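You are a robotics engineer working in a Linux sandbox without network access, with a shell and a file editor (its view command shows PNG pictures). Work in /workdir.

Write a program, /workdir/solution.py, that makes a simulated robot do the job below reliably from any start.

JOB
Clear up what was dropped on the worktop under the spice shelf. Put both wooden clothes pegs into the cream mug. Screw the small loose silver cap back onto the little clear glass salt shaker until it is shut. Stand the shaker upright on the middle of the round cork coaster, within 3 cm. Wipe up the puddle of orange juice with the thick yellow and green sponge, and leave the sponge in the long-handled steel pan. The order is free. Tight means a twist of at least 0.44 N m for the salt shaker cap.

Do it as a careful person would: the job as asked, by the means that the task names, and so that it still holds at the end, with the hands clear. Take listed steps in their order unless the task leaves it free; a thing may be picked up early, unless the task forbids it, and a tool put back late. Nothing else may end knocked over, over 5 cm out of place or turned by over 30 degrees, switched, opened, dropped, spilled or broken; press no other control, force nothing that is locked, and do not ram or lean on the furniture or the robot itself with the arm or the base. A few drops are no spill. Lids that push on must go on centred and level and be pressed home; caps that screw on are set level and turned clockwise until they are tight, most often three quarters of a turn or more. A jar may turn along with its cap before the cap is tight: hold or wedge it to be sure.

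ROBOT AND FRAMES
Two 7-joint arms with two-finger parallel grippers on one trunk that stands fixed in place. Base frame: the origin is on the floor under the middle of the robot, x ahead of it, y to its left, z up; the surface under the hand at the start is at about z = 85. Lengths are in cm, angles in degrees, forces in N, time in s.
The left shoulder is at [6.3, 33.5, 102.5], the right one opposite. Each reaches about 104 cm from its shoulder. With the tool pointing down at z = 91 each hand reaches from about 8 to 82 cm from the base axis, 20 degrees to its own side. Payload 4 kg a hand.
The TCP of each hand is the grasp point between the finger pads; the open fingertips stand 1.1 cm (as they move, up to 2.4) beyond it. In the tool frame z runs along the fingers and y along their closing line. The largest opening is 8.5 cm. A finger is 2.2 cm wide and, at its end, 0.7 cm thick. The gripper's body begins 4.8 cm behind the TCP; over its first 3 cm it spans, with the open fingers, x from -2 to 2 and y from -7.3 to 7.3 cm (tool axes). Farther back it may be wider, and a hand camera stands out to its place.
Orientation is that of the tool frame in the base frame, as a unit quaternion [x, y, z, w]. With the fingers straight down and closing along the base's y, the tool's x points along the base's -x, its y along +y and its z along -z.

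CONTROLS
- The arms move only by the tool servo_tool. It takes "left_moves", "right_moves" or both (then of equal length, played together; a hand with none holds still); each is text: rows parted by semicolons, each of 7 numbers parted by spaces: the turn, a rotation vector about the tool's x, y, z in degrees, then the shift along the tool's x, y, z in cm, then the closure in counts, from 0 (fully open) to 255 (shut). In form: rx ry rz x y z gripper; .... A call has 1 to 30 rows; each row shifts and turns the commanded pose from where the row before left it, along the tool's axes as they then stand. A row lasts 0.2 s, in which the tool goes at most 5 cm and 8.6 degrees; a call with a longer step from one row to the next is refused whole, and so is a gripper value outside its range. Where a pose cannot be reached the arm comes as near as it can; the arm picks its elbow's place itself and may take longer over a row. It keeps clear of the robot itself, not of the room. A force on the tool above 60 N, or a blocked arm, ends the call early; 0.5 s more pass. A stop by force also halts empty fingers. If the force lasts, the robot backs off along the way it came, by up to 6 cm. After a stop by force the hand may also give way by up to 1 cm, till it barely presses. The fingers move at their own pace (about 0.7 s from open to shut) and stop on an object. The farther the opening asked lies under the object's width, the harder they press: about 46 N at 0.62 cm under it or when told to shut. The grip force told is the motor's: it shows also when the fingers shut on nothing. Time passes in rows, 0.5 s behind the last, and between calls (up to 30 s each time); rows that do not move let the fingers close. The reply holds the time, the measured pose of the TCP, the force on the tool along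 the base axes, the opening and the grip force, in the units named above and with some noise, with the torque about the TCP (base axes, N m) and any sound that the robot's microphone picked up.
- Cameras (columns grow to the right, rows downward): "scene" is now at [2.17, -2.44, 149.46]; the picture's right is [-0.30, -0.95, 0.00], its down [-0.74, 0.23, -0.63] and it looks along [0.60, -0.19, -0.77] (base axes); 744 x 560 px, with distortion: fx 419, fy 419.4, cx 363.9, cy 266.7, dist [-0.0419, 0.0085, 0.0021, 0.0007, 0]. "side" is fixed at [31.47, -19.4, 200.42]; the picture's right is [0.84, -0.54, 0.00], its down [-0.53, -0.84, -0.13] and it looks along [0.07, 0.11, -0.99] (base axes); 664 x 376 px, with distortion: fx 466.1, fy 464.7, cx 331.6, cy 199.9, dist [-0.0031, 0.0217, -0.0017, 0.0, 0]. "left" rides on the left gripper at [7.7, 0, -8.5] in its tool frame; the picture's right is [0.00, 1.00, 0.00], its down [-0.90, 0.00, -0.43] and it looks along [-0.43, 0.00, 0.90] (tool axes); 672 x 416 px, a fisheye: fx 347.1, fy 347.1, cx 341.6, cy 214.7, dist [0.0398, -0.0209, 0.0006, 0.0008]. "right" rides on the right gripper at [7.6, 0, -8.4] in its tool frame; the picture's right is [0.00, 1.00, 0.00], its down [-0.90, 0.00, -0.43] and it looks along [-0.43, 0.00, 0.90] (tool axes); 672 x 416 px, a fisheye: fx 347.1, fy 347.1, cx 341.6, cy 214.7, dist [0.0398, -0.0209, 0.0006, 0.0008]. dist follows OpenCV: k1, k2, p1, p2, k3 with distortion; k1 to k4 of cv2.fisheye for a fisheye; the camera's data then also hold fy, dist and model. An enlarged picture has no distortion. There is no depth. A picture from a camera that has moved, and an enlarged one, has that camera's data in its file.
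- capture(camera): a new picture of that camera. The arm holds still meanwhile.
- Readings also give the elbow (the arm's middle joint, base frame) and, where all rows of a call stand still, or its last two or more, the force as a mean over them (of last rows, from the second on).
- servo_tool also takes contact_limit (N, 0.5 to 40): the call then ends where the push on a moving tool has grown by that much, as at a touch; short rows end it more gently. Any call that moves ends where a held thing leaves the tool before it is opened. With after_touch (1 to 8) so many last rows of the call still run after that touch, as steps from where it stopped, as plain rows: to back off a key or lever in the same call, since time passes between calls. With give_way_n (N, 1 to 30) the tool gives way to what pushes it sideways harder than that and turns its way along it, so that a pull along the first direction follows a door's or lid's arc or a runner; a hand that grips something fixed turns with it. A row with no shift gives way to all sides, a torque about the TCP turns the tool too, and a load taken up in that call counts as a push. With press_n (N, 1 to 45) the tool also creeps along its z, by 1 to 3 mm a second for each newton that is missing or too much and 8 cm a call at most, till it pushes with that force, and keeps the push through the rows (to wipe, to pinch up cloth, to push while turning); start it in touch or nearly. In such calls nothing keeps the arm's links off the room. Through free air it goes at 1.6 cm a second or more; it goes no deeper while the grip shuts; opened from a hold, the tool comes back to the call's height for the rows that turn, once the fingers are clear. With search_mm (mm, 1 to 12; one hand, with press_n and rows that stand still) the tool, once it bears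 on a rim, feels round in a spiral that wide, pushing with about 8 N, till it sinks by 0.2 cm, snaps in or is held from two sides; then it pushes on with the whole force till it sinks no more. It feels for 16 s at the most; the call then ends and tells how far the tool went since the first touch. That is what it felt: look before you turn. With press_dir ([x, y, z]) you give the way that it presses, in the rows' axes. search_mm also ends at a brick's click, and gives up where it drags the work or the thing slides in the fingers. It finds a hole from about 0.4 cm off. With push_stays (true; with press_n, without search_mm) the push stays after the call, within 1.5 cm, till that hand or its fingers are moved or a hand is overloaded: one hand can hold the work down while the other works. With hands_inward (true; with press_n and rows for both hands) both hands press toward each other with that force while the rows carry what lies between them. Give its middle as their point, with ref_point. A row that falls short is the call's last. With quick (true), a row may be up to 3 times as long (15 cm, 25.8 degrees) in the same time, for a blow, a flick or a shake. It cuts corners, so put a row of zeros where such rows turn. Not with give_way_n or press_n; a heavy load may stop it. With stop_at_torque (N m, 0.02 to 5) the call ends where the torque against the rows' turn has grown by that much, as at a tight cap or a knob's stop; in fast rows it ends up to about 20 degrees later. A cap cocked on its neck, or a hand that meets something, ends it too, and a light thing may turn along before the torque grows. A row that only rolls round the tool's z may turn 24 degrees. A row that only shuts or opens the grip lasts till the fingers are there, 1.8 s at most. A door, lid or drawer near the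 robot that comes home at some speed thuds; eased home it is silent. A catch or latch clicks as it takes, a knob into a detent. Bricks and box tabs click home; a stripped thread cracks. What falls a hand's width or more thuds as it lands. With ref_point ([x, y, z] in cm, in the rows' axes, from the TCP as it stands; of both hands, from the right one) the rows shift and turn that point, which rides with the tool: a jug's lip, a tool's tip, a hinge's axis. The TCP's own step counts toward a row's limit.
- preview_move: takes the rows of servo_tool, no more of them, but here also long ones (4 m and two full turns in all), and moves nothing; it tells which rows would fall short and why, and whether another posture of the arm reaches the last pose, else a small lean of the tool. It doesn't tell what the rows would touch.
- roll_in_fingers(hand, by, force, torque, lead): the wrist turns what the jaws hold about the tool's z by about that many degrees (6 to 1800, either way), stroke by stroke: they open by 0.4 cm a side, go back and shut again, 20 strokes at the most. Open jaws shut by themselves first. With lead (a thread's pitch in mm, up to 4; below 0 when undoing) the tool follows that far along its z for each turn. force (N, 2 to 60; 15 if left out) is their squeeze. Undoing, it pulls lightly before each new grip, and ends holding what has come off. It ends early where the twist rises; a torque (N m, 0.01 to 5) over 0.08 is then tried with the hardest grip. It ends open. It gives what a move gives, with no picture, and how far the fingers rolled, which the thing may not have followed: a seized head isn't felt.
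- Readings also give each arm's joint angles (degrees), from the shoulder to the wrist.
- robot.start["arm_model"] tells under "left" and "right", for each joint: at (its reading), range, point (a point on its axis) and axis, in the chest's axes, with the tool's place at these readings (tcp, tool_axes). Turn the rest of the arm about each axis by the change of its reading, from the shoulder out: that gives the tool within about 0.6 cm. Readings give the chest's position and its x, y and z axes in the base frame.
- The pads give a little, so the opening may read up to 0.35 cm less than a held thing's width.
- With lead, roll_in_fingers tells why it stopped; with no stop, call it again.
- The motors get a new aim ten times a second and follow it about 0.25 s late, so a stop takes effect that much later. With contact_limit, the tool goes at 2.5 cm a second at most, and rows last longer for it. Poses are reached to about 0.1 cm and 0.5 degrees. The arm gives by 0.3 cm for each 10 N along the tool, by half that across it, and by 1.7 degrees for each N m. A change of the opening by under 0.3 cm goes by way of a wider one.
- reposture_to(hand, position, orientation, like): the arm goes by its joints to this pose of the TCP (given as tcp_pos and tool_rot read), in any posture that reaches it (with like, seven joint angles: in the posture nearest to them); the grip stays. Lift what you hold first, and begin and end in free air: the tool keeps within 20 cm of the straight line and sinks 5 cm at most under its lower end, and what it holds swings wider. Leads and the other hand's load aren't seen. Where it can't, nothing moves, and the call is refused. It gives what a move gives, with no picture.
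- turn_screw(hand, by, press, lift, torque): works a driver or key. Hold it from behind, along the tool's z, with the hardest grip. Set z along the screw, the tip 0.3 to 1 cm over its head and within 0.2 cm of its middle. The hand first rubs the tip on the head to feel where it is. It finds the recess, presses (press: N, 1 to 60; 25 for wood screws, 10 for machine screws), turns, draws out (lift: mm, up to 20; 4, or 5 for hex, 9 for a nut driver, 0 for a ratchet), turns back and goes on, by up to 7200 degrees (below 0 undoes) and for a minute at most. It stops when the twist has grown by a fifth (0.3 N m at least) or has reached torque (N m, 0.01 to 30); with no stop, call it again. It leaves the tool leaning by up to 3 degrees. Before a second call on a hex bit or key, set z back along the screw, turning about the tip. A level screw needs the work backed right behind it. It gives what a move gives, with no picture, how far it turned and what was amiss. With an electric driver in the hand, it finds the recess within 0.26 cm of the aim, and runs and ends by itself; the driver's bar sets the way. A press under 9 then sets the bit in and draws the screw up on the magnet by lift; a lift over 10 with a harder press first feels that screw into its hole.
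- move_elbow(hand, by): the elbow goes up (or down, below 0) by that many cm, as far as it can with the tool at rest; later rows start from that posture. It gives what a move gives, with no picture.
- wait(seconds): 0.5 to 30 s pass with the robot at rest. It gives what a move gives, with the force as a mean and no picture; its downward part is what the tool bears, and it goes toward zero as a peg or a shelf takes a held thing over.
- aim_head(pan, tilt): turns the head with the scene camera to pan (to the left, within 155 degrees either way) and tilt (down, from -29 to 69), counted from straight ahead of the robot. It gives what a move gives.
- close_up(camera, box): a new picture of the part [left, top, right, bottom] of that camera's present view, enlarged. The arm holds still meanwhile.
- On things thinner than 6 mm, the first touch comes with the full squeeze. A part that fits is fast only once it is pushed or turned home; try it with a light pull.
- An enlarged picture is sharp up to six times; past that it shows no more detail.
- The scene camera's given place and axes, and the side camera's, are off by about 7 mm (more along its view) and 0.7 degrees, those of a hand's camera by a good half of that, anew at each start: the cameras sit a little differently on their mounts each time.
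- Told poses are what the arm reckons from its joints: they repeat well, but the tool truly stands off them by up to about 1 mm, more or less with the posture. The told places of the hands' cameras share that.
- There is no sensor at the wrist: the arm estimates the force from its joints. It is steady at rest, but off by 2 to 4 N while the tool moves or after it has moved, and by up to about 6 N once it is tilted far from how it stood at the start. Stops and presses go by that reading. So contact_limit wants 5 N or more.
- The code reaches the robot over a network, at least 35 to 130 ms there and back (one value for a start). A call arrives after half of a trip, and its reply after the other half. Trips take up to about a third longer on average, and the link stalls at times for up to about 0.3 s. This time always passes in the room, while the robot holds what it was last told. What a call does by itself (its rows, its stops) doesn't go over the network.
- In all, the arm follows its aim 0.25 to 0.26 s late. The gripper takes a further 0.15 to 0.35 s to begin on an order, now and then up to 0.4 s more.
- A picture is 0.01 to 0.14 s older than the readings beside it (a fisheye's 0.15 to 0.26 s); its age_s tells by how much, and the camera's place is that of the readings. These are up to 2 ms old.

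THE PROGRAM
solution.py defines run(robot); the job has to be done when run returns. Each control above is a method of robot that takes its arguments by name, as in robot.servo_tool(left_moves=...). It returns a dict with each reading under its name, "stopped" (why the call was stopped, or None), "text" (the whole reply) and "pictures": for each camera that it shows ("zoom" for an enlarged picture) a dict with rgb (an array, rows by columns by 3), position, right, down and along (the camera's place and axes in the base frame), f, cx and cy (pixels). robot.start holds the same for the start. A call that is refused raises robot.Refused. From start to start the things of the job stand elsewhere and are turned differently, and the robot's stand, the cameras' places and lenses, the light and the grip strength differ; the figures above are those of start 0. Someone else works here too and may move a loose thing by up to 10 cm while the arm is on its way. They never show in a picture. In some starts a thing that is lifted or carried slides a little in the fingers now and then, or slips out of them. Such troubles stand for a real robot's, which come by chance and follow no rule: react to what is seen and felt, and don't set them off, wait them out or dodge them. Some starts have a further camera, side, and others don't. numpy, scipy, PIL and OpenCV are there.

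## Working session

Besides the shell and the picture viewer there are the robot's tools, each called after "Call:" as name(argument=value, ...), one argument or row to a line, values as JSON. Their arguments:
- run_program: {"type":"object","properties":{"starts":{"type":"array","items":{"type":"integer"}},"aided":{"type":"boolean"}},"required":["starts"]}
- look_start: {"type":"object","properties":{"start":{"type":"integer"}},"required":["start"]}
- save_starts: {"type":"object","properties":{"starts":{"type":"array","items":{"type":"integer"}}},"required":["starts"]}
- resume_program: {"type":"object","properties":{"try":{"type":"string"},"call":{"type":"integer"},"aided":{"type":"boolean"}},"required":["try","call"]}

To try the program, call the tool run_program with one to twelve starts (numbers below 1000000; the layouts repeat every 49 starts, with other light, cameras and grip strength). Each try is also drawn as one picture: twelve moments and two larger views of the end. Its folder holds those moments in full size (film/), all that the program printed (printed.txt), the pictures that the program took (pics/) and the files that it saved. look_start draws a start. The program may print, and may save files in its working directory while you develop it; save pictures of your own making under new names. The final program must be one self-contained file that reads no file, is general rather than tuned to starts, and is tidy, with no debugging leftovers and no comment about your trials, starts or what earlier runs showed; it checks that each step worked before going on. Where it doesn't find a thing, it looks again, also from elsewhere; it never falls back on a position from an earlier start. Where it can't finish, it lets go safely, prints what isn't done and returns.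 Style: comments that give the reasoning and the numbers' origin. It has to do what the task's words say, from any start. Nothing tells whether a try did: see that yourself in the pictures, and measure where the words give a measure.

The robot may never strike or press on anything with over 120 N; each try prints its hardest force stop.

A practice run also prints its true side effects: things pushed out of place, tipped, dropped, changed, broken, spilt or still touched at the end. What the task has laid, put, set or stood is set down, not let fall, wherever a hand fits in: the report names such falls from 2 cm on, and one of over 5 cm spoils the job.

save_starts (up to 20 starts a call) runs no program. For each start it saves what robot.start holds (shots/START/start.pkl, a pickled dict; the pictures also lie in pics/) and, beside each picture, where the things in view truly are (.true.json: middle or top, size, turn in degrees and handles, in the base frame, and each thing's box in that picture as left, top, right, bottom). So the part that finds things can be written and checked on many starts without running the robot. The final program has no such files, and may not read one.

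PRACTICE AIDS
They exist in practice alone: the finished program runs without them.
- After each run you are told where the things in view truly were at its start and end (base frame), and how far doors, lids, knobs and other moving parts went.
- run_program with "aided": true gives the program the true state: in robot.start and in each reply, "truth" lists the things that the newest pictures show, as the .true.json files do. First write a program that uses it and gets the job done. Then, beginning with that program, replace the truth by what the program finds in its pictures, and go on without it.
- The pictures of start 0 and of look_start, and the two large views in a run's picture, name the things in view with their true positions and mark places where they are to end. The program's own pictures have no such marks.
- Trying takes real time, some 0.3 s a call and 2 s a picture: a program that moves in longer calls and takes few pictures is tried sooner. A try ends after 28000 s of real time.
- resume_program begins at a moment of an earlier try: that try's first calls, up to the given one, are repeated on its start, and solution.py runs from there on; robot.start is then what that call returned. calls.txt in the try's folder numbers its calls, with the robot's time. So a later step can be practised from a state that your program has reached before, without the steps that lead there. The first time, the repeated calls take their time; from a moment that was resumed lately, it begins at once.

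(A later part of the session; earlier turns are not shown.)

Call:
run_program(
  starts=[48,88,95,90,77,100,103,106,109,114,116,123],
)

```text
start 48: the program ran to its end; ended at 576 s after 299 calls; force stops 0; side effects: none; picture: runs/052_start48/film.png
truly, at the start (base frame, cm): clothes peg middle [66.7, 9.3, 85.5], turned 173.0 degrees; mug middle [68.0, 28.4, 89.7], turned 99.0 degrees; clothes peg middle [51.0, -3.2, 85.5], turned 31.0 degrees; salt shaker middle [33.7, -19.3, 88.9], turned 88.0 degrees; coaster top [33.1, -32.4, 85.6], turned -85.0 degrees; sponge middle [37.4, -3.1, 86.6]; milk pan middle [60.0, -29.2, 89.9], turned -96.0 degrees; scouring pad middle [42.0, 19.3, 85.5], turned -2.0 degrees; salt shaker cap middle [44.0, 6.3, 85.7], turned -90.0 degrees; coaster middle [33.1, -32.4, 85.3], turned -85.0 degrees; clothes peg leg middle [51.3, -2.3, 85.5], turned to -0.0 degrees (shut 0.0, open 11.0); spice jar middle [73.7, -16.0, 137.2], turned -90.0 degrees; spice bottle middle [74.7, 18.0, 139.0], turned -92.0 degrees; spice bottle middle [74.7, 3.0, 139.0], turned -74.0 degrees; spice bottle middle [75.9, 10.5, 139.0], turned -83.0 degrees; jar lid middle [73.7, -16.0, 141.4], turned -90.0 degrees
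truly, at the end (base frame, cm): clothes peg middle [69.8, 27.4, 89.2], turned 34.0 degrees; mug middle [68.0, 28.4, 89.7], turned 99.0 degrees; clothes peg middle [68.5, 26.0, 88.3], turned 2.0 degrees; salt shaker middle [33.3, -32.4, 89.5], turned 88.0 degrees; coaster top [33.1, -32.4, 85.6], turned -85.0 degrees; sponge middle [61.0, -21.6, 87.1]; milk pan middle [60.0, -29.2, 89.9], turned -96.0 degrees; salt shaker cap middle [33.3, -32.4, 93.1], turned -13.0 degrees; coaster middle [33.1, -32.4, 85.3], turned -85.0 degrees; scouring pad middle [42.0, 19.3, 85.5], turned -2.0 degrees; tap spout middle [75.0, 61.3, 112.2], turned to 0.0 degrees (shut 0.0, open 60.0); clothes peg leg middle [69.6, 28.1, 89.9], turned to -0.0 degrees (shut 0.0, open 11.0); clothes peg leg middle [68.7, 26.1, 89.2], turned to -0.0 degrees (shut 0.0, open 11.0); spice bottle middle [74.7, 33.0, 139.0], turned -110.0 degrees; spice jar middle [74.7, -25.0, 137.2], turned -50.0 degrees; tea tin middle [76.7, -39.0, 139.6], turned -82.0 degrees
truly, parts that move: clothes peg leg turns from 0 (shut) to 11 (open) degrees: -0 at the start, -0 to -0 on the way, -0 at the end; tap spout turns from 0 (shut) to 60 (open) degrees: 0 at the start, 0 to 0 on the way, 0 at the end; sink unit cupboard drawer slides from 0 (shut) to 475 (open) mm: 0 at the start, 0 to 0 on the way, 0 at the end; clothes peg leg turns from 0 (shut) to 11 (open) degrees: -0 at the start, -0 to -0 on the way, -0 at the end; clothes peg leg turns from 0 (shut) to 11 (open) degrees: -0 at the start, -0 to -0 on the way, -0 at the end; clothes peg leg turns from 0 (shut) to 11 (open) degrees: -0 at the start, -0 to -0 on the way, -0 at the end; clothes peg leg turns from 0 (shut) to 11 (open) degrees: -0 at the start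, -0 to -0 on the way, -0 at the end; tap lever turns from 0 (shut) to 40 (open) degrees: 0 at the start, 0 to 0 on the way, 0 at the end
68 s: put the peg 1 into the mug.
134 s: put the peg 2 into the mug.
201 s: wipe up the juice and leave the sponge in the pan.
286 s: screw the cap onto the shaker.
437 s: stand the shaker on the coaster.
Trouble: the shaker has slid in the left hand, and needs a new grip.
494 s: stand the shaker on the coaster.
All done.

start 88: the program ran to its end; ended at 493 s after 256 calls; force stops 0; side effects: none; picture: runs/052_start88/film.png
truly, at the start (base frame, cm): clothes peg middle [35.6, 15.0, 85.5], turned -178.0 degrees; mug middle [79.3, 33.8, 89.7], turned 84.0 degrees; clothes peg middle [42.1, 0.5, 85.5], turned -51.0 degrees; salt shaker middle [42.4, -6.3, 88.9], turned 13.0 degrees; coaster top [42.1, -40.8, 85.6], turned 122.0 degrees; sponge middle [31.7, -17.0, 86.6]; milk pan middle [72.7, -35.3, 89.9], turned -74.0 degrees; clothes peg leg middle [34.9, 14.4, 85.5], turned to -0.0 degrees (shut 0.0, open 11.0); clothes peg leg middle [43.1, 0.3, 85.5], turned to -0.0 degrees (shut 0.0, open 11.0); salt shaker cap middle [47.3, 15.0, 85.7], turned -90.0 degrees; scouring pad middle [45.3, 28.0, 85.5], turned -2.0 degrees; spice jar middle [73.7, -11.0, 137.2], turned -90.0 degrees; spice jar middle [74.7, -20.0, 137.2], turned -50.0 degrees; coaster middle [42.1, -40.8, 85.3], turned 122.0 degrees
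truly, at the end (base frame, cm): clothes peg middle [80.6, 32.3, 89.2], turned 16.0 degrees; mug middle [79.3, 33.8, 89.7], turned 84.0 degrees; clothes peg middle [79.9, 31.4, 89.3], turned 176.0 degrees; salt shaker middle [42.1, -40.8, 89.5], turned -47.0 degrees; coaster top [42.1, -40.8, 85.6], turned 122.0 degrees; sponge middle [70.8, -27.9, 87.1]; milk pan middle [72.7, -35.3, 89.9], turned -74.0 degrees; salt shaker cap middle [42.1, -40.8, 93.1], turned -56.0 degrees; coaster middle [42.1, -40.8, 85.3], turned 122.0 degrees; scouring pad middle [45.3, 28.0, 85.5], turned -2.0 degrees; tap spout middle [75.0, 66.3, 112.2], turned to 0.0 degrees (shut 0.0, open 60.0); spice bottle middle [74.7, 38.0, 139.0], turned -110.0 degrees; spice jar middle [74.7, -20.0, 137.2], turned -50.0 degrees; tea tin middle [76.7, -34.0, 139.6], turned -82.0 degrees; spice bottle middle [75.9, 30.5, 139.0], turned -101.0 degrees; clothes peg leg middle [80.7, 33.0, 89.9], turned to -0.0 degrees (shut 0.0, open 11.0)
truly, parts that move: clothes peg leg turns from 0 (shut) to 11 (open) degrees: -0 at the start, -0 to -0 on the way, -0 at the end; clothes peg leg turns from 0 (shut) to 11 (open) degrees: -0 at the start, -0 to -0 on the way, -0 at the end; tap spout turns from 0 (shut) to 60 (open) degrees: 0 at the start, 0 to 0 on the way, 0 at the end; sink unit cupboard drawer slides from 0 (shut) to 475 (open) mm: 0 at the start, 0 to 0 on the way, 0 at the end; clothes peg leg turns from 0 (shut) to 11 (open) degrees: -0 at the start, -0 to 11 on the way, -0 at the end; clothes peg leg turns from 0 (shut) to 11 (open) degrees: -0 at the start, -0 to -0 on the way, -0 at the end; clothes peg leg turns from 0 (shut) to 11 (open) degrees: -0 at the start, -0 to -0 on the way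, -0 at the end; tap lever turns from 0 (shut) to 40 (open) degrees: 0 at the start, 0 to 0 on the way, 0 at the end
64 s: put the peg 1 into the mug.
127 s: put the peg 2 into the mug.
189 s: wipe up the juice and leave the sponge in the pan.
271 s: screw the cap onto the shaker.
424 s: stand the shaker on the coaster.
All done.

start 95: the program ran to its end; ended at 510 s after 250 calls; force stops 0; side effects: none; picture: runs/052_start95/film.png
truly, at the start (base frame, cm): clothes peg middle [53.1, 30.5, 85.5], turned -74.0 degrees; mug middle [63.7, 22.5, 89.7], turned 48.0 degrees; clothes peg middle [52.9, -10.4, 85.5], turned -95.0 degrees; salt shaker middle [56.2, 1.2, 88.9], turned 133.0 degrees; coaster top [39.2, -27.6, 85.6], turned 177.0 degrees; sponge middle [36.4, 2.5, 86.6]; milk pan middle [62.8, -33.5, 89.9], turned 97.0 degrees; salt shaker cap middle [40.0, 10.0, 85.7], turned -90.0 degrees; scouring pad middle [38.0, 23.0, 85.5], turned -2.0 degrees; clothes peg leg middle [53.9, 30.0, 85.5], turned to -0.0 degrees (shut 0.0, open 11.0); coaster middle [39.2, -27.6, 85.3], turned 177.0 degrees; clothes peg leg middle [53.4, -11.2, 85.5], turned to -0.0 degrees (shut 0.0, open 11.0); lid middle [82.5, 15.0, 111.7], turned -90.0 degrees; spice bottle middle [74.7, 18.0, 139.0], turned -92.0 degrees; spice bottle middle [75.9, 10.5, 139.0], turned -83.0 degrees; spice bottle middle [74.7, 3.0, 139.0], turned -74.0 degrees
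truly, at the end (base frame, cm): clothes peg middle [62.9, 21.1, 90.6], turned -170.0 degrees; mug middle [63.7, 22.5, 89.7], turned 48.0 degrees; clothes peg middle [62.6, 21.0, 88.0], turned 11.0 degrees; salt shaker middle [39.2, -27.7, 89.5], turned 127.0 degrees; coaster top [39.2, -27.6, 85.6], turned 177.0 degrees; sponge middle [63.3, -41.2, 87.1]; milk pan middle [62.8, -33.5, 89.9], turned 97.0 degrees; salt shaker cap middle [39.2, -27.7, 93.1], turned 90.0 degrees; coaster middle [39.2, -27.6, 85.3], turned 177.0 degrees; scouring pad middle [38.0, 23.0, 85.5], turned -2.0 degrees; tap spout middle [75.0, 61.3, 112.2], turned to 0.0 degrees (shut 0.0, open 60.0); clothes peg leg middle [62.6, 20.4, 90.0], turned to 3.6 degrees (shut 0.0, open 11.0); clothes peg leg middle [63.1, 21.8, 88.3], turned to -0.0 degrees (shut 0.0, open 11.0); spice bottle middle [74.7, 33.0, 139.0], turned -110.0 degrees; spice jar middle [74.7, -25.0, 137.2], turned -50.0 degrees; lid middle [78.5, -14.0, 105.1], turned -90.0 degrees
truly, parts that move: clothes peg leg turns from 0 (shut) to 11 (open) degrees: -0 at the start, -0 to -0 on the way, -0 at the end; clothes peg leg turns from 0 (shut) to 11 (open) degrees: -0 at the start, -0 to -0 on the way, -0 at the end; tap spout turns from 0 (shut) to 60 (open) degrees: 0 at the start, 0 to 0 on the way, 0 at the end; sink unit cupboard drawer slides from 0 (shut) to 475 (open) mm: 0 at the start, 0 to 0 on the way, 0 at the end; clothes peg leg turns from 0 (shut) to 11 (open) degrees: -0 at the start, -0 to 3.6 on the way, 3.6 at the end; clothes peg leg turns from 0 (shut) to 11 (open) degrees: -0 at the start, -0 to -0 on the way, -0 at the end; clothes peg leg turns from 0 (shut) to 11 (open) degrees: -0 at the start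, -0 to -0 on the way, -0 at the end; clothes peg leg turns from 0 (shut) to 11 (open) degrees: -0 at the start, -0 to -0 on the way, -0 at the end
70 s: put the peg 1 into the mug.
131 s: put the peg 2 into the mug.
184 s: wipe up the juice and leave the sponge in the pan.
270 s: screw the cap onto the shaker.
442 s: stand the shaker on the coaster.
All done.

start 90: the program ran to its end; ended at 535 s after 269 calls; force stops 0; side effects: none; picture: runs/052_start90/film.png
truly, at the start (base frame, cm): clothes peg middle [54.2, 7.5, 85.5], turned -53.0 degrees; mug middle [62.1, 21.1, 89.7], turned 137.0 degrees; clothes peg middle [44.9, -13.9, 85.5], turned -117.0 degrees; salt shaker middle [54.2, 0.2, 88.9], turned -117.0 degrees; coaster top [31.9, -32.3, 85.6], turned 26.0 degrees; sponge middle [32.1, -16.6, 86.6]; milk pan middle [66.5, -40.4, 89.9], turned 6.0 degrees; clothes peg leg middle [45.1, -14.8, 85.5], turned to -0.0 degrees (shut 0.0, open 11.0); salt shaker cap middle [33.7, 10.0, 85.7], turned -90.0 degrees; coaster middle [31.9, -32.3, 85.3], turned 26.0 degrees; clothes peg leg middle [55.2, 7.3, 85.5], turned to -0.0 degrees (shut 0.0, open 11.0); scouring pad middle [31.7, 23.0, 85.5], turned -2.0 degrees; lid middle [77.5, 15.0, 111.7], turned -90.0 degrees; lid middle [72.2, -14.0, 105.1], turned -90.0 degrees; spice bottle middle [69.7, 18.0, 139.0], turned -92.0 degrees; spice bottle middle [70.9, 10.5, 139.0], turned -83.0 degrees
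truly, at the end (base frame, cm): clothes peg middle [63.8, 20.1, 89.2], turned -165.0 degrees; mug middle [62.1, 21.1, 89.7], turned 137.0 degrees; clothes peg middle [65.0, 20.2, 89.2], turned 21.0 degrees; salt shaker middle [31.8, -32.5, 89.5], turned -144.0 degrees; coaster top [31.9, -32.3, 85.6], turned 26.0 degrees; sponge middle [59.3, -41.0, 87.1]; milk pan middle [66.5, -40.4, 89.9], turned 6.0 degrees; salt shaker cap middle [31.8, -32.5, 93.1], turned -63.0 degrees; coaster middle [31.9, -32.3, 85.3], turned 26.0 degrees; tap spout middle [70.0, 61.3, 112.2], turned to 0.0 degrees (shut 0.0, open 60.0); scouring pad middle [31.7, 23.0, 85.5], turned -2.0 degrees; clothes peg leg middle [65.0, 20.9, 89.9], turned to -0.0 degrees (shut 0.0, open 11.0); spice jar middle [69.7, -25.0, 137.2], turned -50.0 degrees; lid middle [72.2, -14.0, 105.1], turned -90.0 degrees; spice bottle middle [69.7, 33.0, 139.0], turned -110.0 degrees; clothes peg leg middle [63.7, 19.4, 88.5], turned to -0.0 degrees (shut 0.0, open 11.0)
truly, parts that move: clothes peg leg turns from 0 (shut) to 11 (open) degrees: -0 at the start, -0 to -0 on the way, -0 at the end; clothes peg leg turns from 0 (shut) to 11 (open) degrees: -0 at the start, -0 to -0 on the way, -0 at the end; clothes peg leg turns from 0 (shut) to 11 (open) degrees: -0 at the start, -0 to -0 on the way, -0 at the end; tap spout turns from 0 (shut) to 60 (open) degrees: 0 at the start, 0 to 0 on the way, 0 at the end; tap lever turns from 0 (shut) to 40 (open) degrees: 0 at the start, 0 to 0 on the way, 0 at the end; sink unit cupboard drawer slides from 0 (shut) to 475 (open) mm: 0 at the start, 0 to 0 on the way, 0 at the end; clothes peg leg turns from 0 (shut) to 11 (open) degrees: -0 at the start, -0 to -0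 on the way, -0 at the end; clothes peg leg turns from 0 (shut) to 11 (open) degrees: -0 at the start, -0 to -0 on the way, -0 at the end
69 s: put the peg 1 into the mug.
132 s: put the peg 2 into the mug.
198 s: wipe up the juice and leave the sponge in the pan.
268 s: screw the cap onto the shaker.
468 s: stand the shaker on the coaster.
All done.

start 77: the program ran to its end; ended at 532 s after 255 calls; force stops 0; side effects: none; picture: runs/052_start77/film.png
truly, at the start (base frame, cm): clothes peg middle [41.9, -11.4, 85.5], turned 131.0 degrees; mug middle [63.2, 21.1, 89.7], turned 0.0 degrees; clothes peg middle [36.6, 2.1, 85.5], turned 3.0 degrees; salt shaker middle [25.6, 6.2, 88.9], turned 133.0 degrees; coaster top [37.1, -40.7, 85.6], turned 78.0 degrees; sponge middle [30.1, -26.4, 86.6]; milk pan middle [59.2, -21.1, 89.9], turned -85.0 degrees; salt shaker cap middle [39.0, 7.3, 85.7], turned -90.0 degrees; scouring pad middle [37.0, 20.3, 85.5], turned -2.0 degrees; clothes peg leg middle [37.3, 2.7, 85.5], turned to -0.0 degrees (shut 0.0, open 11.0); lid middle [77.5, 15.0, 111.7], turned -90.0 degrees; spice bottle middle [69.7, 18.0, 139.0], turned -92.0 degrees; spice bottle middle [70.9, 10.5, 139.0], turned -83.0 degrees; spice bottle middle [69.7, 3.0, 139.0], turned -74.0 degrees; sunflower oil bottle middle [77.5, 15.0, 98.6], turned -90.0 degrees; clothes peg leg middle [40.9, -11.2, 85.5], turned to -0.0 degrees (shut 0.0, open 11.0)
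truly, at the end (base frame, cm): clothes peg middle [61.5, 19.9, 88.6], turned 2.0 degrees; mug middle [63.2, 21.1, 89.7], turned 0.0 degrees; clothes peg middle [61.5, 20.9, 87.9], turned 13.0 degrees; salt shaker middle [37.3, -40.5, 89.5], turned 135.0 degrees; coaster top [37.1, -40.7, 85.6], turned 78.0 degrees; sponge middle [58.9, -13.5, 87.1], turned 161.0 degrees; milk pan middle [59.2, -21.1, 89.9], turned -85.0 degrees; salt shaker cap middle [37.3, -40.5, 93.1], turned 129.0 degrees; coaster middle [37.1, -40.7, 85.3], turned 78.0 degrees; tap spout middle [70.0, 61.3, 112.2], turned to 0.0 degrees (shut 0.0, open 60.0); scouring pad middle [37.0, 20.3, 85.4]; clothes peg leg middle [61.7, 20.4, 89.4], turned to -0.0 degrees (shut 0.0, open 11.0); clothes peg leg middle [61.9, 21.7, 88.3], turned to -0.0 degrees (shut 0.0, open 11.0); spice jar middle [69.7, -25.0, 137.2], turned -50.0 degrees; spice bottle middle [69.7, 33.0, 139.0], turned -110.0 degrees; tea tin middle [71.7, -39.0, 139.6], turned -82.0 degrees
truly, parts that move: clothes peg leg turns from 0 (shut) to 11 (open) degrees: -0 at the start, -0 to -0 on the way, -0 at the end; clothes peg leg turns from 0 (shut) to 11 (open) degrees: -0 at the start, -0 to -0 on the way, -0 at the end; tap spout turns from 0 (shut) to 60 (open) degrees: 0 at the start, 0 to 0 on the way, 0 at the end; clothes peg leg turns from 0 (shut) to 11 (open) degrees: -0 at the start, -0 to -0 on the way, -0 at the end; tap lever turns from 0 (shut) to 40 (open) degrees: 0 at the start, 0 to 0 on the way, 0 at the end; sink unit cupboard drawer slides from 0 (shut) to 475 (open) mm: 0 at the start, 0 to 0 on the way, 0 at the end; clothes peg leg turns from 0 (shut) to 11 (open) degrees: -0 at the start, -0 to -0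 on the way, -0 at the end; clothes peg leg turns from 0 (shut) to 11 (open) degrees: -0 at the start, -0 to -0 on the way, -0 at the end
72 s: put the peg 1 into the mug.
137 s: put the peg 2 into the mug.
207 s: wipe up the juice and leave the sponge in the pan.
290 s: screw the cap onto the shaker.
460 s: stand the shaker on the coaster.
All done.

start 100: the program ran to its end; ended at 510 s after 256 calls; force stops 0; side effects: none; picture: runs/052_start100/film.png
truly, at the start (base frame, cm): clothes peg middle [54.5, 17.7, 85.5], turned -35.0 degrees; mug middle [67.7, 29.0, 89.7], turned -126.0 degrees; clothes peg middle [57.5, -9.2, 85.5], turned 166.0 degrees; salt shaker middle [32.2, -3.8, 88.9], turned -6.0 degrees; coaster top [34.7, -44.7, 85.6], turned -19.0 degrees; sponge middle [28.2, -30.2, 86.6]; milk pan middle [61.9, -35.8, 89.9], turned -93.0 degrees; salt shaker cap middle [39.0, 7.0, 85.7], turned -90.0 degrees; scouring pad middle [37.0, 20.0, 85.5], turned -2.0 degrees; spice bottle middle [69.7, 3.0, 139.0], turned -74.0 degrees; spice bottle middle [70.9, 10.5, 139.0], turned -83.0 degrees; spice bottle middle [69.7, 18.0, 139.0], turned -92.0 degrees; clothes peg leg middle [55.4, 17.8, 85.5], turned to -0.0 degrees (shut 0.0, open 11.0); spice jar middle [68.7, -16.0, 137.2], turned -90.0 degrees; spice bottle middle [70.9, -4.5, 139.0], turned -65.0 degrees; lid middle [69.7, 3.0, 143.4], turned -74.0 degrees
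truly, at the end (base frame, cm): clothes peg middle [70.2, 31.6, 89.2], turned -164.0 degrees; mug middle [67.9, 29.1, 89.7], turned -126.0 degrees; clothes peg middle [67.8, 28.9, 89.3], turned -107.0 degrees; salt shaker middle [34.7, -44.5, 89.5], turned 8.0 degrees; coaster top [34.7, -44.7, 85.6], turned -19.0 degrees; sponge middle [62.6, -28.3, 87.1]; milk pan middle [61.9, -35.8, 89.9], turned -93.0 degrees; salt shaker cap middle [34.7, -44.5, 93.1], turned 155.0 degrees; coaster middle [34.7, -44.7, 85.3], turned -19.0 degrees; tap spout middle [70.0, 61.3, 112.2], turned to 0.0 degrees (shut 0.0, open 60.0); clothes peg leg middle [67.2, 29.1, 90.1], turned to -0.0 degrees (shut 0.0, open 11.0); scouring pad middle [37.0, 20.0, 85.5], turned -2.0 degrees; clothes peg leg middle [70.2, 30.9, 88.6], turned to -0.0 degrees (shut 0.0, open 11.0); spice jar middle [69.7, -25.0, 137.2], turned -50.0 degrees; tea tin middle [71.7, -39.0, 139.6], turned -82.0 degrees; jar lid middle [69.7, -25.0, 141.4], turned -50.0 degrees
truly, parts that move: clothes peg leg turns from 0 (shut) to 11 (open) degrees: -0 at the start, -0 to 11 on the way, -0 at the end; tap spout turns from 0 (shut) to 60 (open) degrees: 0 at the start, 0 to 0 on the way, 0 at the end; tap lever turns from 0 (shut) to 40 (open) degrees: 0 at the start, 0 to 0 on the way, 0 at the end; clothes peg leg turns from 0 (shut) to 11 (open) degrees: -0 at the start, -0 to -0 on the way, -0 at the end; clothes peg leg turns from 0 (shut) to 11 (open) degrees: -0 at the start, -0 to -0 on the way, -0 at the end; sink unit cupboard drawer slides from 0 (shut) to 475 (open) mm: 0 at the start, 0 to 0 on the way, 0 at the end; clothes peg leg turns from 0 (shut) to 11 (open) degrees: 11 at the start, 11 to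 11 on the way, 11 at the end; clothes peg leg turns from 0 (shut) to 11 (open) degrees: 11 at the start, 11 to 11 on the way, 11 at the end
74 s: put the peg 1 into the mug.
128 s: put the peg 2 into the mug.
197 s: wipe up the juice and leave the sponge in the pan.
270 s: screw the cap onto the shaker.
437 s: stand the shaker on the coaster.
All done.

start 103: the program ran to its end; ended at 545 s after 256 calls; force stops 0; side effects: none; picture: runs/052_start103/film.png
truly, at the start (base frame, cm): clothes peg middle [53.5, -5.4, 85.5], turned -10.0 degrees; mug middle [61.8, 13.9, 89.7], turned 23.0 degrees; clothes peg middle [55.5, -16.4, 85.5], turned -4.0 degrees; salt shaker middle [25.9, 1.0, 88.9], turned 30.0 degrees; coaster top [39.4, -22.7, 85.6], turned -91.0 degrees; sponge middle [31.8, -9.9, 86.6]; milk pan middle [64.8, -37.8, 89.9], turned 43.0 degrees; coaster middle [39.4, -22.7, 85.3], turned -91.0 degrees; salt shaker cap middle [35.2, 10.0, 85.7], turned -90.0 degrees; scouring pad middle [33.2, 23.0, 85.5], turned -2.0 degrees; clothes peg leg middle [56.2, -15.8, 85.5], turned to -0.0 degrees (shut 0.0, open 11.0); lid middle [73.7, -14.0, 105.1], turned -90.0 degrees; clothes peg leg middle [54.3, -4.9, 85.5], turned to -0.0 degrees (shut 0.0, open 11.0); spice jar middle [69.7, -25.0, 137.2], turned -50.0 degrees; spice jar middle [68.7, -16.0, 137.2], turned -90.0 degrees; spice bottle middle [69.7, 3.0, 139.0], turned -74.0 degrees
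truly, at the end (base frame, cm): clothes peg middle [61.3, 13.4, 89.0], turned 180.0 degrees; mug middle [61.8, 13.9, 89.7], turned 23.0 degrees; clothes peg middle [60.1, 13.6, 89.0], turned 177.0 degrees; salt shaker middle [39.3, -22.8, 89.5], turned 22.0 degrees; coaster top [39.4, -22.7, 85.6], turned -91.0 degrees; sponge middle [59.0, -42.5, 87.1]; milk pan middle [64.8, -37.8, 89.9], turned 43.0 degrees; salt shaker cap middle [39.3, -22.8, 93.1], turned -109.0 degrees; coaster middle [39.4, -22.7, 85.3], turned -91.0 degrees; tap spout middle [70.0, 61.3, 112.2], turned to 0.0 degrees (shut 0.0, open 60.0); scouring pad middle [33.2, 23.0, 85.5], turned -2.0 degrees; spice jar middle [69.7, -25.0, 137.2], turned -50.0 degrees; spice bottle middle [69.7, 33.0, 139.0], turned -110.0 degrees; lid middle [73.7, -14.0, 105.1], turned -90.0 degrees; tea tin middle [71.7, -39.0, 139.6], turned -82.0 degrees; jar lid middle [69.7, -25.0, 141.4], turned -50.0 degrees
truly, parts that move: clothes peg leg turns from 0 (shut) to 11 (open) degrees: -0 at the start, -0 to -0 on the way, -0 at the end; clothes peg leg turns from 0 (shut) to 11 (open) degrees: -0 at the start, -0 to -0 on the way, -0 at the end; tap spout turns from 0 (shut) to 60 (open) degrees: 0 at the start, 0 to 0 on the way, 0 at the end; clothes peg leg turns from 0 (shut) to 11 (open) degrees: -0 at the start, -0 to -0 on the way, -0 at the end; sink unit cupboard drawer slides from 0 (shut) to 475 (open) mm: 0 at the start, 0 to 0 on the way, 0 at the end; clothes peg leg turns from 0 (shut) to 11 (open) degrees: 11 at the start, 11 to 11 on the way, 11 at the end; clothes peg leg turns from 0 (shut) to 11 (open) degrees: 11 at the start, 11 to 11 on the way, 11 at the end; clothes peg leg turns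 from 0 (shut) to 11 (open) degrees: 11 at the start, 11 to 11 on the way, 11 at the end
73 s: put the peg 1 into the mug.
145 s: put the peg 2 into the mug.
221 s: wipe up the juice and leave the sponge in the pan.
303 s: screw the cap onto the shaker.
473 s: stand the shaker on the coaster.
All done.

start 106: the program ran to its end; ended at 518 s after 261 calls; force stops 0; side effects: none; picture: runs/052_start106/film.png
truly, at the start (base frame, cm): clothes peg middle [59.5, 25.2, 85.5], turned 122.0 degrees; mug middle [56.3, 13.7, 89.7], turned 122.0 degrees; clothes peg middle [35.6, 4.6, 85.5], turned 2.0 degrees; salt shaker middle [44.6, 8.0, 88.9], turned 122.0 degrees; coaster top [27.7, -35.8, 85.6], turned -19.0 degrees; sponge middle [30.0, -12.5, 86.6]; milk pan middle [66.5, -34.9, 89.9], turned 7.0 degrees; scouring pad middle [31.3, 23.0, 85.5], turned -2.0 degrees; salt shaker cap middle [33.3, 10.0, 85.7], turned -90.0 degrees; clothes peg leg middle [36.3, 5.2, 85.5], turned to -0.0 degrees (shut 0.0, open 11.0); clothes peg leg middle [58.6, 25.5, 85.5], turned to -0.0 degrees (shut 0.0, open 11.0); lid middle [77.5, 15.0, 111.7], turned -90.0 degrees; spice jar middle [68.7, -16.0, 137.2], turned -90.0 degrees; coaster middle [27.7, -35.8, 85.3], turned -19.0 degrees; sunflower oil bottle middle [77.5, 15.0, 98.6], turned -90.0 degrees; lid middle [71.8, -14.0, 105.1], turned -90.0 degrees
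truly, at the end (base frame, cm): clothes peg middle [56.4, 12.4, 88.8], turned 66.0 degrees; mug middle [56.4, 13.7, 89.7], turned 121.0 degrees; clothes peg middle [57.5, 12.1, 87.9], turned 56.0 degrees; salt shaker middle [27.7, -35.9, 89.5], turned 29.0 degrees; coaster top [27.7, -35.8, 85.6], turned -19.0 degrees; sponge middle [58.8, -35.8, 87.1]; milk pan middle [66.5, -34.9, 89.9], turned 7.0 degrees; salt shaker cap middle [27.7, -35.9, 93.1], turned -110.0 degrees; coaster middle [27.7, -35.8, 85.3], turned -19.0 degrees; tap spout middle [70.0, 61.3, 112.2], turned to 0.0 degrees (shut 0.0, open 60.0); scouring pad middle [31.3, 23.0, 85.5], turned -2.0 degrees; lid middle [71.8, -14.0, 105.1], turned -90.0 degrees; spice jar middle [69.7, -25.0, 137.2], turned -50.0 degrees; clothes peg leg middle [56.3, 13.4, 89.0], turned to -0.0 degrees (shut 0.0, open 11.0); tea tin middle [71.7, -39.0, 139.6], turned -82.0 degrees; clothes peg leg middle [57.3, 13.0, 88.3], turned to -0.0 degrees (shut 0.0, open 11.0)
truly, parts that move: clothes peg leg turns from 0 (shut) to 11 (open) degrees: -0 at the start, -0 to -0 on the way, -0 at the end; clothes peg leg turns from 0 (shut) to 11 (open) degrees: -0 at the start, -0 to -0 on the way, -0 at the end; tap spout turns from 0 (shut) to 60 (open) degrees: 0 at the start, 0 to 0 on the way, 0 at the end; clothes peg leg turns from 0 (shut) to 11 (open) degrees: -0 at the start, -0 to -0 on the way, -0 at the end; sink unit cupboard drawer slides from 0 (shut) to 475 (open) mm: 0 at the start, 0 to 0 on the way, 0 at the end; tap lever turns from 0 (shut) to 40 (open) degrees: 0 at the start, 0 to 0 on the way, 0 at the end; clothes peg leg turns from 0 (shut) to 11 (open) degrees: -0 at the start, -0 to -0 on the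 way, -0 at the end; clothes peg leg turns from 0 (shut) to 11 (open) degrees: -0 at the start, -0 to -0 on the way, -0 at the end
74 s: put the peg 1 into the mug.
139 s: put the peg 2 into the mug.
190 s: wipe up the juice and leave the sponge in the pan.
276 s: screw the cap onto the shaker.
443 s: stand the shaker on the coaster.
All done.

start 109: the program ran to its end; ended at 631 s after 316 calls; force stops 0; side effects: none; picture: runs/052_start109/film.png
truly, at the start (base frame, cm): clothes peg middle [60.9, 10.3, 85.5], turned 34.0 degrees; mug middle [67.8, 28.5, 89.7], turned -169.0 degrees; clothes peg middle [31.0, -13.2, 85.5], turned 11.0 degrees; salt shaker middle [39.2, -9.4, 88.9], turned 72.0 degrees; coaster top [35.2, -44.5, 85.6], turned 114.0 degrees; sponge middle [47.8, 2.4, 86.6]; milk pan middle [63.0, -25.3, 89.9], turned -98.0 degrees; salt shaker cap middle [39.0, 12.7, 85.7], turned -90.0 degrees; scouring pad middle [37.0, 25.7, 85.5], turned -2.0 degrees; clothes peg leg middle [61.2, 11.2, 85.5], turned to -0.0 degrees (shut 0.0, open 11.0); lid middle [77.5, 15.0, 111.7], turned -90.0 degrees; clothes peg leg middle [31.6, -12.5, 85.5], turned to -0.0 degrees (shut 0.0, open 11.0); spice bottle middle [69.7, 18.0, 139.0], turned -92.0 degrees; spice bottle middle [70.9, 10.5, 139.0], turned -83.0 degrees; spice bottle middle [69.7, 3.0, 139.0], turned -74.0 degrees; sunflower oil bottle middle [77.5, 15.0, 98.6], turned -90.0 degrees
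truly, at the end (base frame, cm): clothes peg middle [69.6, 29.0, 89.2], turned -126.0 degrees; mug middle [67.8, 28.5, 89.7], turned -169.0 degrees; clothes peg middle [69.7, 28.7, 87.9], turned 50.0 degrees; salt shaker middle [35.2, -44.5, 89.5], turned 52.0 degrees; coaster top [35.2, -44.5, 85.6], turned 115.0 degrees; sponge middle [64.5, -18.0, 87.1]; milk pan middle [63.0, -25.3, 89.9], turned -98.0 degrees; salt shaker cap middle [35.2, -44.5, 93.1], turned -50.0 degrees; coaster middle [35.2, -44.5, 85.3], turned 115.0 degrees; scouring pad middle [37.0, 25.7, 85.5], turned -2.0 degrees; tap spout middle [70.0, 61.3, 112.2], turned to 0.0 degrees (shut 0.0, open 60.0); clothes peg leg middle [69.0, 28.3, 89.3], turned to -0.0 degrees (shut 0.0, open 11.0); clothes peg leg middle [69.7, 29.6, 88.3], turned to -0.0 degrees (shut 0.0, open 11.0); spice bottle middle [69.7, 33.0, 139.0], turned -110.0 degrees; spice jar middle [69.7, -25.0, 137.2], turned -50.0 degrees; tea tin middle [71.7, -39.0, 139.6], turned -82.0 degrees
truly, parts that move: clothes peg leg turns from 0 (shut) to 11 (open) degrees: -0 at the start, -0 to -0 on the way, -0 at the end; clothes peg leg turns from 0 (shut) to 11 (open) degrees: -0 at the start, -0 to -0 on the way, -0 at the end; tap spout turns from 0 (shut) to 60 (open) degrees: 0 at the start, 0 to 0 on the way, 0 at the end; clothes peg leg turns from 0 (shut) to 11 (open) degrees: -0 at the start, -0 to -0 on the way, -0 at the end; tap lever turns from 0 (shut) to 40 (open) degrees: 0 at the start, 0 to 0 on the way, 0 at the end; sink unit cupboard drawer slides from 0 (shut) to 475 (open) mm: 0 at the start, 0 to 0 on the way, 0 at the end; clothes peg leg turns from 0 (shut) to 11 (open) degrees: -0 at the start, -0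 to -0 on the way, -0 at the end; clothes peg leg turns from 0 (shut) to 11 (open) degrees: -0 at the start, -0 to -0 on the way, -0 at the end
70 s: put the peg 1 into the mug.
140 s: put the peg 2 into the mug.
Trouble: the peg 2 is not in the left hand.
250 s: put the peg 1 into the mug.
311 s: wipe up the juice and leave the sponge in the pan.
401 s: screw the cap onto the shaker.
560 s: stand the shaker on the coaster.
All done.

start 114: the program ran to its end; ended at 533 s after 268 calls; force stops 0; side effects: none; picture: runs/052_start114/film.png
truly, at the start (base frame, cm): clothes peg middle [51.2, 2.6, 85.5], turned 71.0 degrees; mug middle [66.4, 13.6, 89.7], turned 159.0 degrees; clothes peg middle [72.6, -16.6, 85.5], turned -148.0 degrees; salt shaker middle [60.4, -22.4, 88.9], turned -81.0 degrees; coaster top [39.2, -19.1, 85.6], turned 49.0 degrees; sponge middle [52.0, -17.0, 86.6]; milk pan middle [70.9, -44.1, 89.9], turned -21.0 degrees; coaster middle [39.2, -19.1, 85.3], turned 49.0 degrees; salt shaker cap middle [44.0, 1.6, 85.7], turned -90.0 degrees; spice bottle middle [74.7, -2.0, 139.0], turned -74.0 degrees; spice bottle middle [74.7, 13.0, 139.0], turned -92.0 degrees; spice bottle middle [75.9, 5.5, 139.0], turned -83.0 degrees; scouring pad middle [42.0, 14.6, 85.5], turned -2.0 degrees; clothes peg leg middle [50.9, 3.5, 85.5], turned to -0.0 degrees (shut 0.0, open 11.0); lid middle [74.7, -2.0, 143.4], turned -74.0 degrees; lid middle [74.7, 13.0, 143.4], turned -92.0 degrees
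truly, at the end (base frame, cm): clothes peg middle [69.4, 13.7, 89.2], turned 45.0 degrees; mug middle [66.4, 13.6, 89.7], turned 159.0 degrees; clothes peg middle [68.6, 12.2, 88.5], turned 21.0 degrees; salt shaker middle [39.3, -19.1, 89.5], turned -91.0 degrees; coaster top [39.2, -19.1, 85.6], turned 49.0 degrees; sponge middle [64.0, -41.1, 87.1]; milk pan middle [70.9, -44.1, 89.9], turned -21.0 degrees; salt shaker cap middle [39.3, -19.1, 93.1], turned -72.0 degrees; coaster middle [39.2, -19.1, 85.3], turned 49.0 degrees; tap spout middle [75.0, 56.3, 112.2], turned to 0.0 degrees (shut 0.0, open 60.0); scouring pad middle [42.0, 14.6, 85.5], turned -2.0 degrees; spice jar middle [74.7, -30.0, 137.2], turned -50.0 degrees; spice jar middle [73.7, -21.0, 137.2], turned -90.0 degrees; sink unit cupboard drawer middle [52.4, -24.2, 72.8], slid to 0.0 (shut 0.0, open 47.5); spice bottle middle [74.7, 28.0, 139.0], turned -110.0 degrees; jar lid middle [74.7, -30.0, 141.4], turned -50.0 degrees
truly, parts that move: clothes peg leg turns from 0 (shut) to 11 (open) degrees: -0 at the start, -0 to -0 on the way, -0 at the end; tap spout turns from 0 (shut) to 60 (open) degrees: 0 at the start, 0 to 0 on the way, 0 at the end; sink unit cupboard drawer slides from 0 (shut) to 475 (open) mm: 0 at the start, 0 to 0 on the way, 0 at the end; clothes peg leg turns from 0 (shut) to 11 (open) degrees: -0 at the start, -0 to -0 on the way, -0 at the end; clothes peg leg turns from 0 (shut) to 11 (open) degrees: -0 at the start, -0 to -0 on the way, -0 at the end; clothes peg leg turns from 0 (shut) to 11 (open) degrees: -0 at the start, -0 to -0 on the way, -0 at the end; clothes peg leg turns from 0 (shut) to 11 (open) degrees: -0 at the start, -0 to -0 on the way, -0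 at the end; clothes peg leg turns from 0 (shut) to 11 (open) degrees: -0 at the start, -0 to -0 on the way, -0 at the end
73 s: put the peg 1 into the mug.
137 s: put the peg 2 into the mug.
181 s: wipe up the juice and leave the sponge in the pan.
270 s: screw the cap onto the shaker.
464 s: stand the shaker on the coaster.
All done.

start 116: the program ran to its end; ended at 821 s after 456 calls; force stops 0; side effects: none; picture: runs/052_start116/film.png
truly, at the start (base frame, cm): clothes peg middle [48.7, -4.0, 85.5], turned 55.0 degrees; mug middle [62.0, 16.6, 89.7], turned 67.0 degrees; clothes peg middle [32.5, -13.3, 85.5], turned -80.0 degrees; salt shaker middle [31.4, -3.9, 88.9], turned -29.0 degrees; coaster top [29.3, -53.9, 85.6], turned 63.0 degrees; sponge middle [29.0, -31.7, 86.6]; milk pan middle [65.0, -45.8, 89.9], turned -162.0 degrees; salt shaker cap middle [39.0, 1.3, 85.7], turned -90.0 degrees; scouring pad middle [37.0, 14.3, 85.5], turned -2.0 degrees; clothes peg leg middle [48.6, -3.1, 85.5], turned to -0.0 degrees (shut 0.0, open 11.0); clothes peg leg middle [33.2, -13.9, 85.5], turned to -0.0 degrees (shut 0.0, open 11.0); lid middle [77.5, 10.0, 111.7], turned -90.0 degrees; spice bottle middle [69.7, 13.0, 139.0], turned -92.0 degrees; spice jar middle [68.7, -21.0, 137.2], turned -90.0 degrees; spice bottle middle [69.7, -2.0, 139.0], turned -74.0 degrees; spice bottle middle [70.9, 5.5, 139.0], turned -83.0 degrees
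truly, at the end (base frame, cm): clothes peg middle [60.9, 14.3, 88.2], turned 149.0 degrees; mug middle [62.0, 16.6, 89.7], turned 67.0 degrees; clothes peg middle [62.9, 15.3, 89.2], turned 24.0 degrees; salt shaker middle [29.2, -54.1, 89.5], turned -10.0 degrees; coaster top [29.3, -53.9, 85.6], turned 63.0 degrees; sponge middle [72.2, -44.0, 87.1]; milk pan middle [65.0, -45.8, 89.9], turned -162.0 degrees; salt shaker cap middle [29.2, -54.1, 93.1], turned -90.0 degrees; tap spout middle [70.0, 56.3, 112.2], turned to 0.0 degrees (shut 0.0, open 60.0); coaster middle [29.3, -53.9, 85.3], turned 63.0 degrees; spice jar middle [69.7, -30.0, 137.2], turned -50.0 degrees; spice jar middle [68.7, -21.0, 137.2], turned -90.0 degrees; scouring pad middle [37.0, 14.3, 85.5], turned -2.0 degrees; lid middle [77.5, -22.7, 105.1], turned -90.0 degrees; clothes peg leg middle [62.9, 16.0, 89.9], turned to -0.0 degrees (shut 0.0, open 11.0); jar lid middle [69.7, -30.0, 141.4], turned -50.0 degrees
truly, parts that move: clothes peg leg turns from 0 (shut) to 11 (open) degrees: -0 at the start, -0 to -0 on the way, -0 at the end; clothes peg leg turns from 0 (shut) to 11 (open) degrees: -0 at the start, -0 to -0 on the way, -0 at the end; tap spout turns from 0 (shut) to 60 (open) degrees: 0 at the start, 0 to 0 on the way, 0 at the end; clothes peg leg turns from 0 (shut) to 11 (open) degrees: -0 at the start, -0 to -0 on the way, -0 at the end; tap lever turns from 0 (shut) to 40 (open) degrees: 0 at the start, 0 to 0 on the way, 0 at the end; sink unit cupboard drawer slides from 0 (shut) to 475 (open) mm: 0 at the start, 0 to 0 on the way, 0 at the end; clothes peg leg turns from 0 (shut) to 11 (open) degrees: -0 at the start, -0 to -0 on the way, -0 at the end; clothes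 peg leg turns from 0 (shut) to 11 (open) degrees: -0 at the start, -0 to -0 on the way, -0 at the end
90 s: put the peg 1 into the mug.
152 s: put the peg 2 into the mug.
Trouble: the peg 2 is not in the left hand.
396 s: put the peg 1 into the mug.
464 s: wipe up the juice and leave the sponge in the pan.
540 s: screw the cap onto the shaker.
707 s: stand the shaker on the coaster.
All done.

start 123: the program ran to its end; ended at 514 s after 274 calls; force stops 0; side effects: none; picture: runs/052_start123/film.png
truly, at the start (base frame, cm): clothes peg middle [59.8, 0.2, 85.5], turned 62.0 degrees; mug middle [80.2, 22.8, 89.7], turned -26.0 degrees; clothes peg middle [49.7, -29.2, 85.5], turned 178.0 degrees; salt shaker middle [61.9, -14.5, 88.9], turned -106.0 degrees; coaster top [47.6, -37.6, 85.6], turned -175.0 degrees; sponge middle [43.7, -3.6, 86.6]; milk pan middle [75.0, -44.3, 89.9], turned -71.0 degrees; salt shaker cap middle [45.8, 5.0, 85.7], turned -90.0 degrees; scouring pad middle [43.8, 18.0, 85.5], turned -2.0 degrees; clothes peg leg middle [59.6, 1.1, 85.5], turned to -0.0 degrees (shut 0.0, open 11.0); clothes peg leg middle [49.0, -29.8, 85.5], turned to -0.0 degrees (shut 0.0, open 11.0); coaster middle [47.6, -37.6, 85.3], turned -175.0 degrees
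truly, at the end (base frame, cm): clothes peg middle [80.2, 23.6, 89.2], turned 7.0 degrees; mug middle [80.2, 22.8, 89.7], turned -26.0 degrees; clothes peg middle [78.5, 23.5, 88.1], turned -61.0 degrees; salt shaker middle [47.6, -37.6, 89.5], turned -121.0 degrees; coaster top [47.6, -37.6, 85.6], turned -175.0 degrees; sponge middle [72.7, -36.8, 87.1]; milk pan middle [75.0, -44.3, 89.9], turned -71.0 degrees; salt shaker cap middle [47.6, -37.6, 93.1], turned 5.0 degrees; coaster middle [47.6, -37.6, 85.3], turned -175.0 degrees; scouring pad middle [43.8, 18.0, 85.5], turned -2.0 degrees; tap spout middle [85.0, 56.3, 112.2], turned to 0.0 degrees (shut 0.0, open 60.0)
truly, parts that move: clothes peg leg turns from 0 (shut) to 11 (open) degrees: -0 at the start, -0 to -0 on the way, -0 at the end; clothes peg leg turns from 0 (shut) to 11 (open) degrees: -0 at the start, -0 to -0 on the way, -0 at the end; clothes peg leg turns from 0 (shut) to 11 (open) degrees: -0 at the start, -0 to 11 on the way, -0 at the end; tap spout turns from 0 (shut) to 60 (open) degrees: 0 at the start, 0 to 0 on the way, 0 at the end; sink unit cupboard drawer slides from 0 (shut) to 475 (open) mm: 0 at the start, 0 to 0 on the way, 0 at the end; clothes peg leg turns from 0 (shut) to 11 (open) degrees: -0 at the start, -0 to -0 on the way, -0 at the end; clothes peg leg turns from 0 (shut) to 11 (open) degrees: -0 at the start, -0 to -0 on the way, -0 at the end; clothes peg leg turns from 0 (shut) to 11 (open) degrees: -0 at the start, -0 to -0 on the way, -0 at the end
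92 s: put the peg 1 into the mug.
156 s: put the peg 2 into the mug.
217 s: wipe up the juice and leave the sponge in the pan.
299 s: screw the cap onto the shaker.
450 s: stand the shaker on the coaster.
All done.
```

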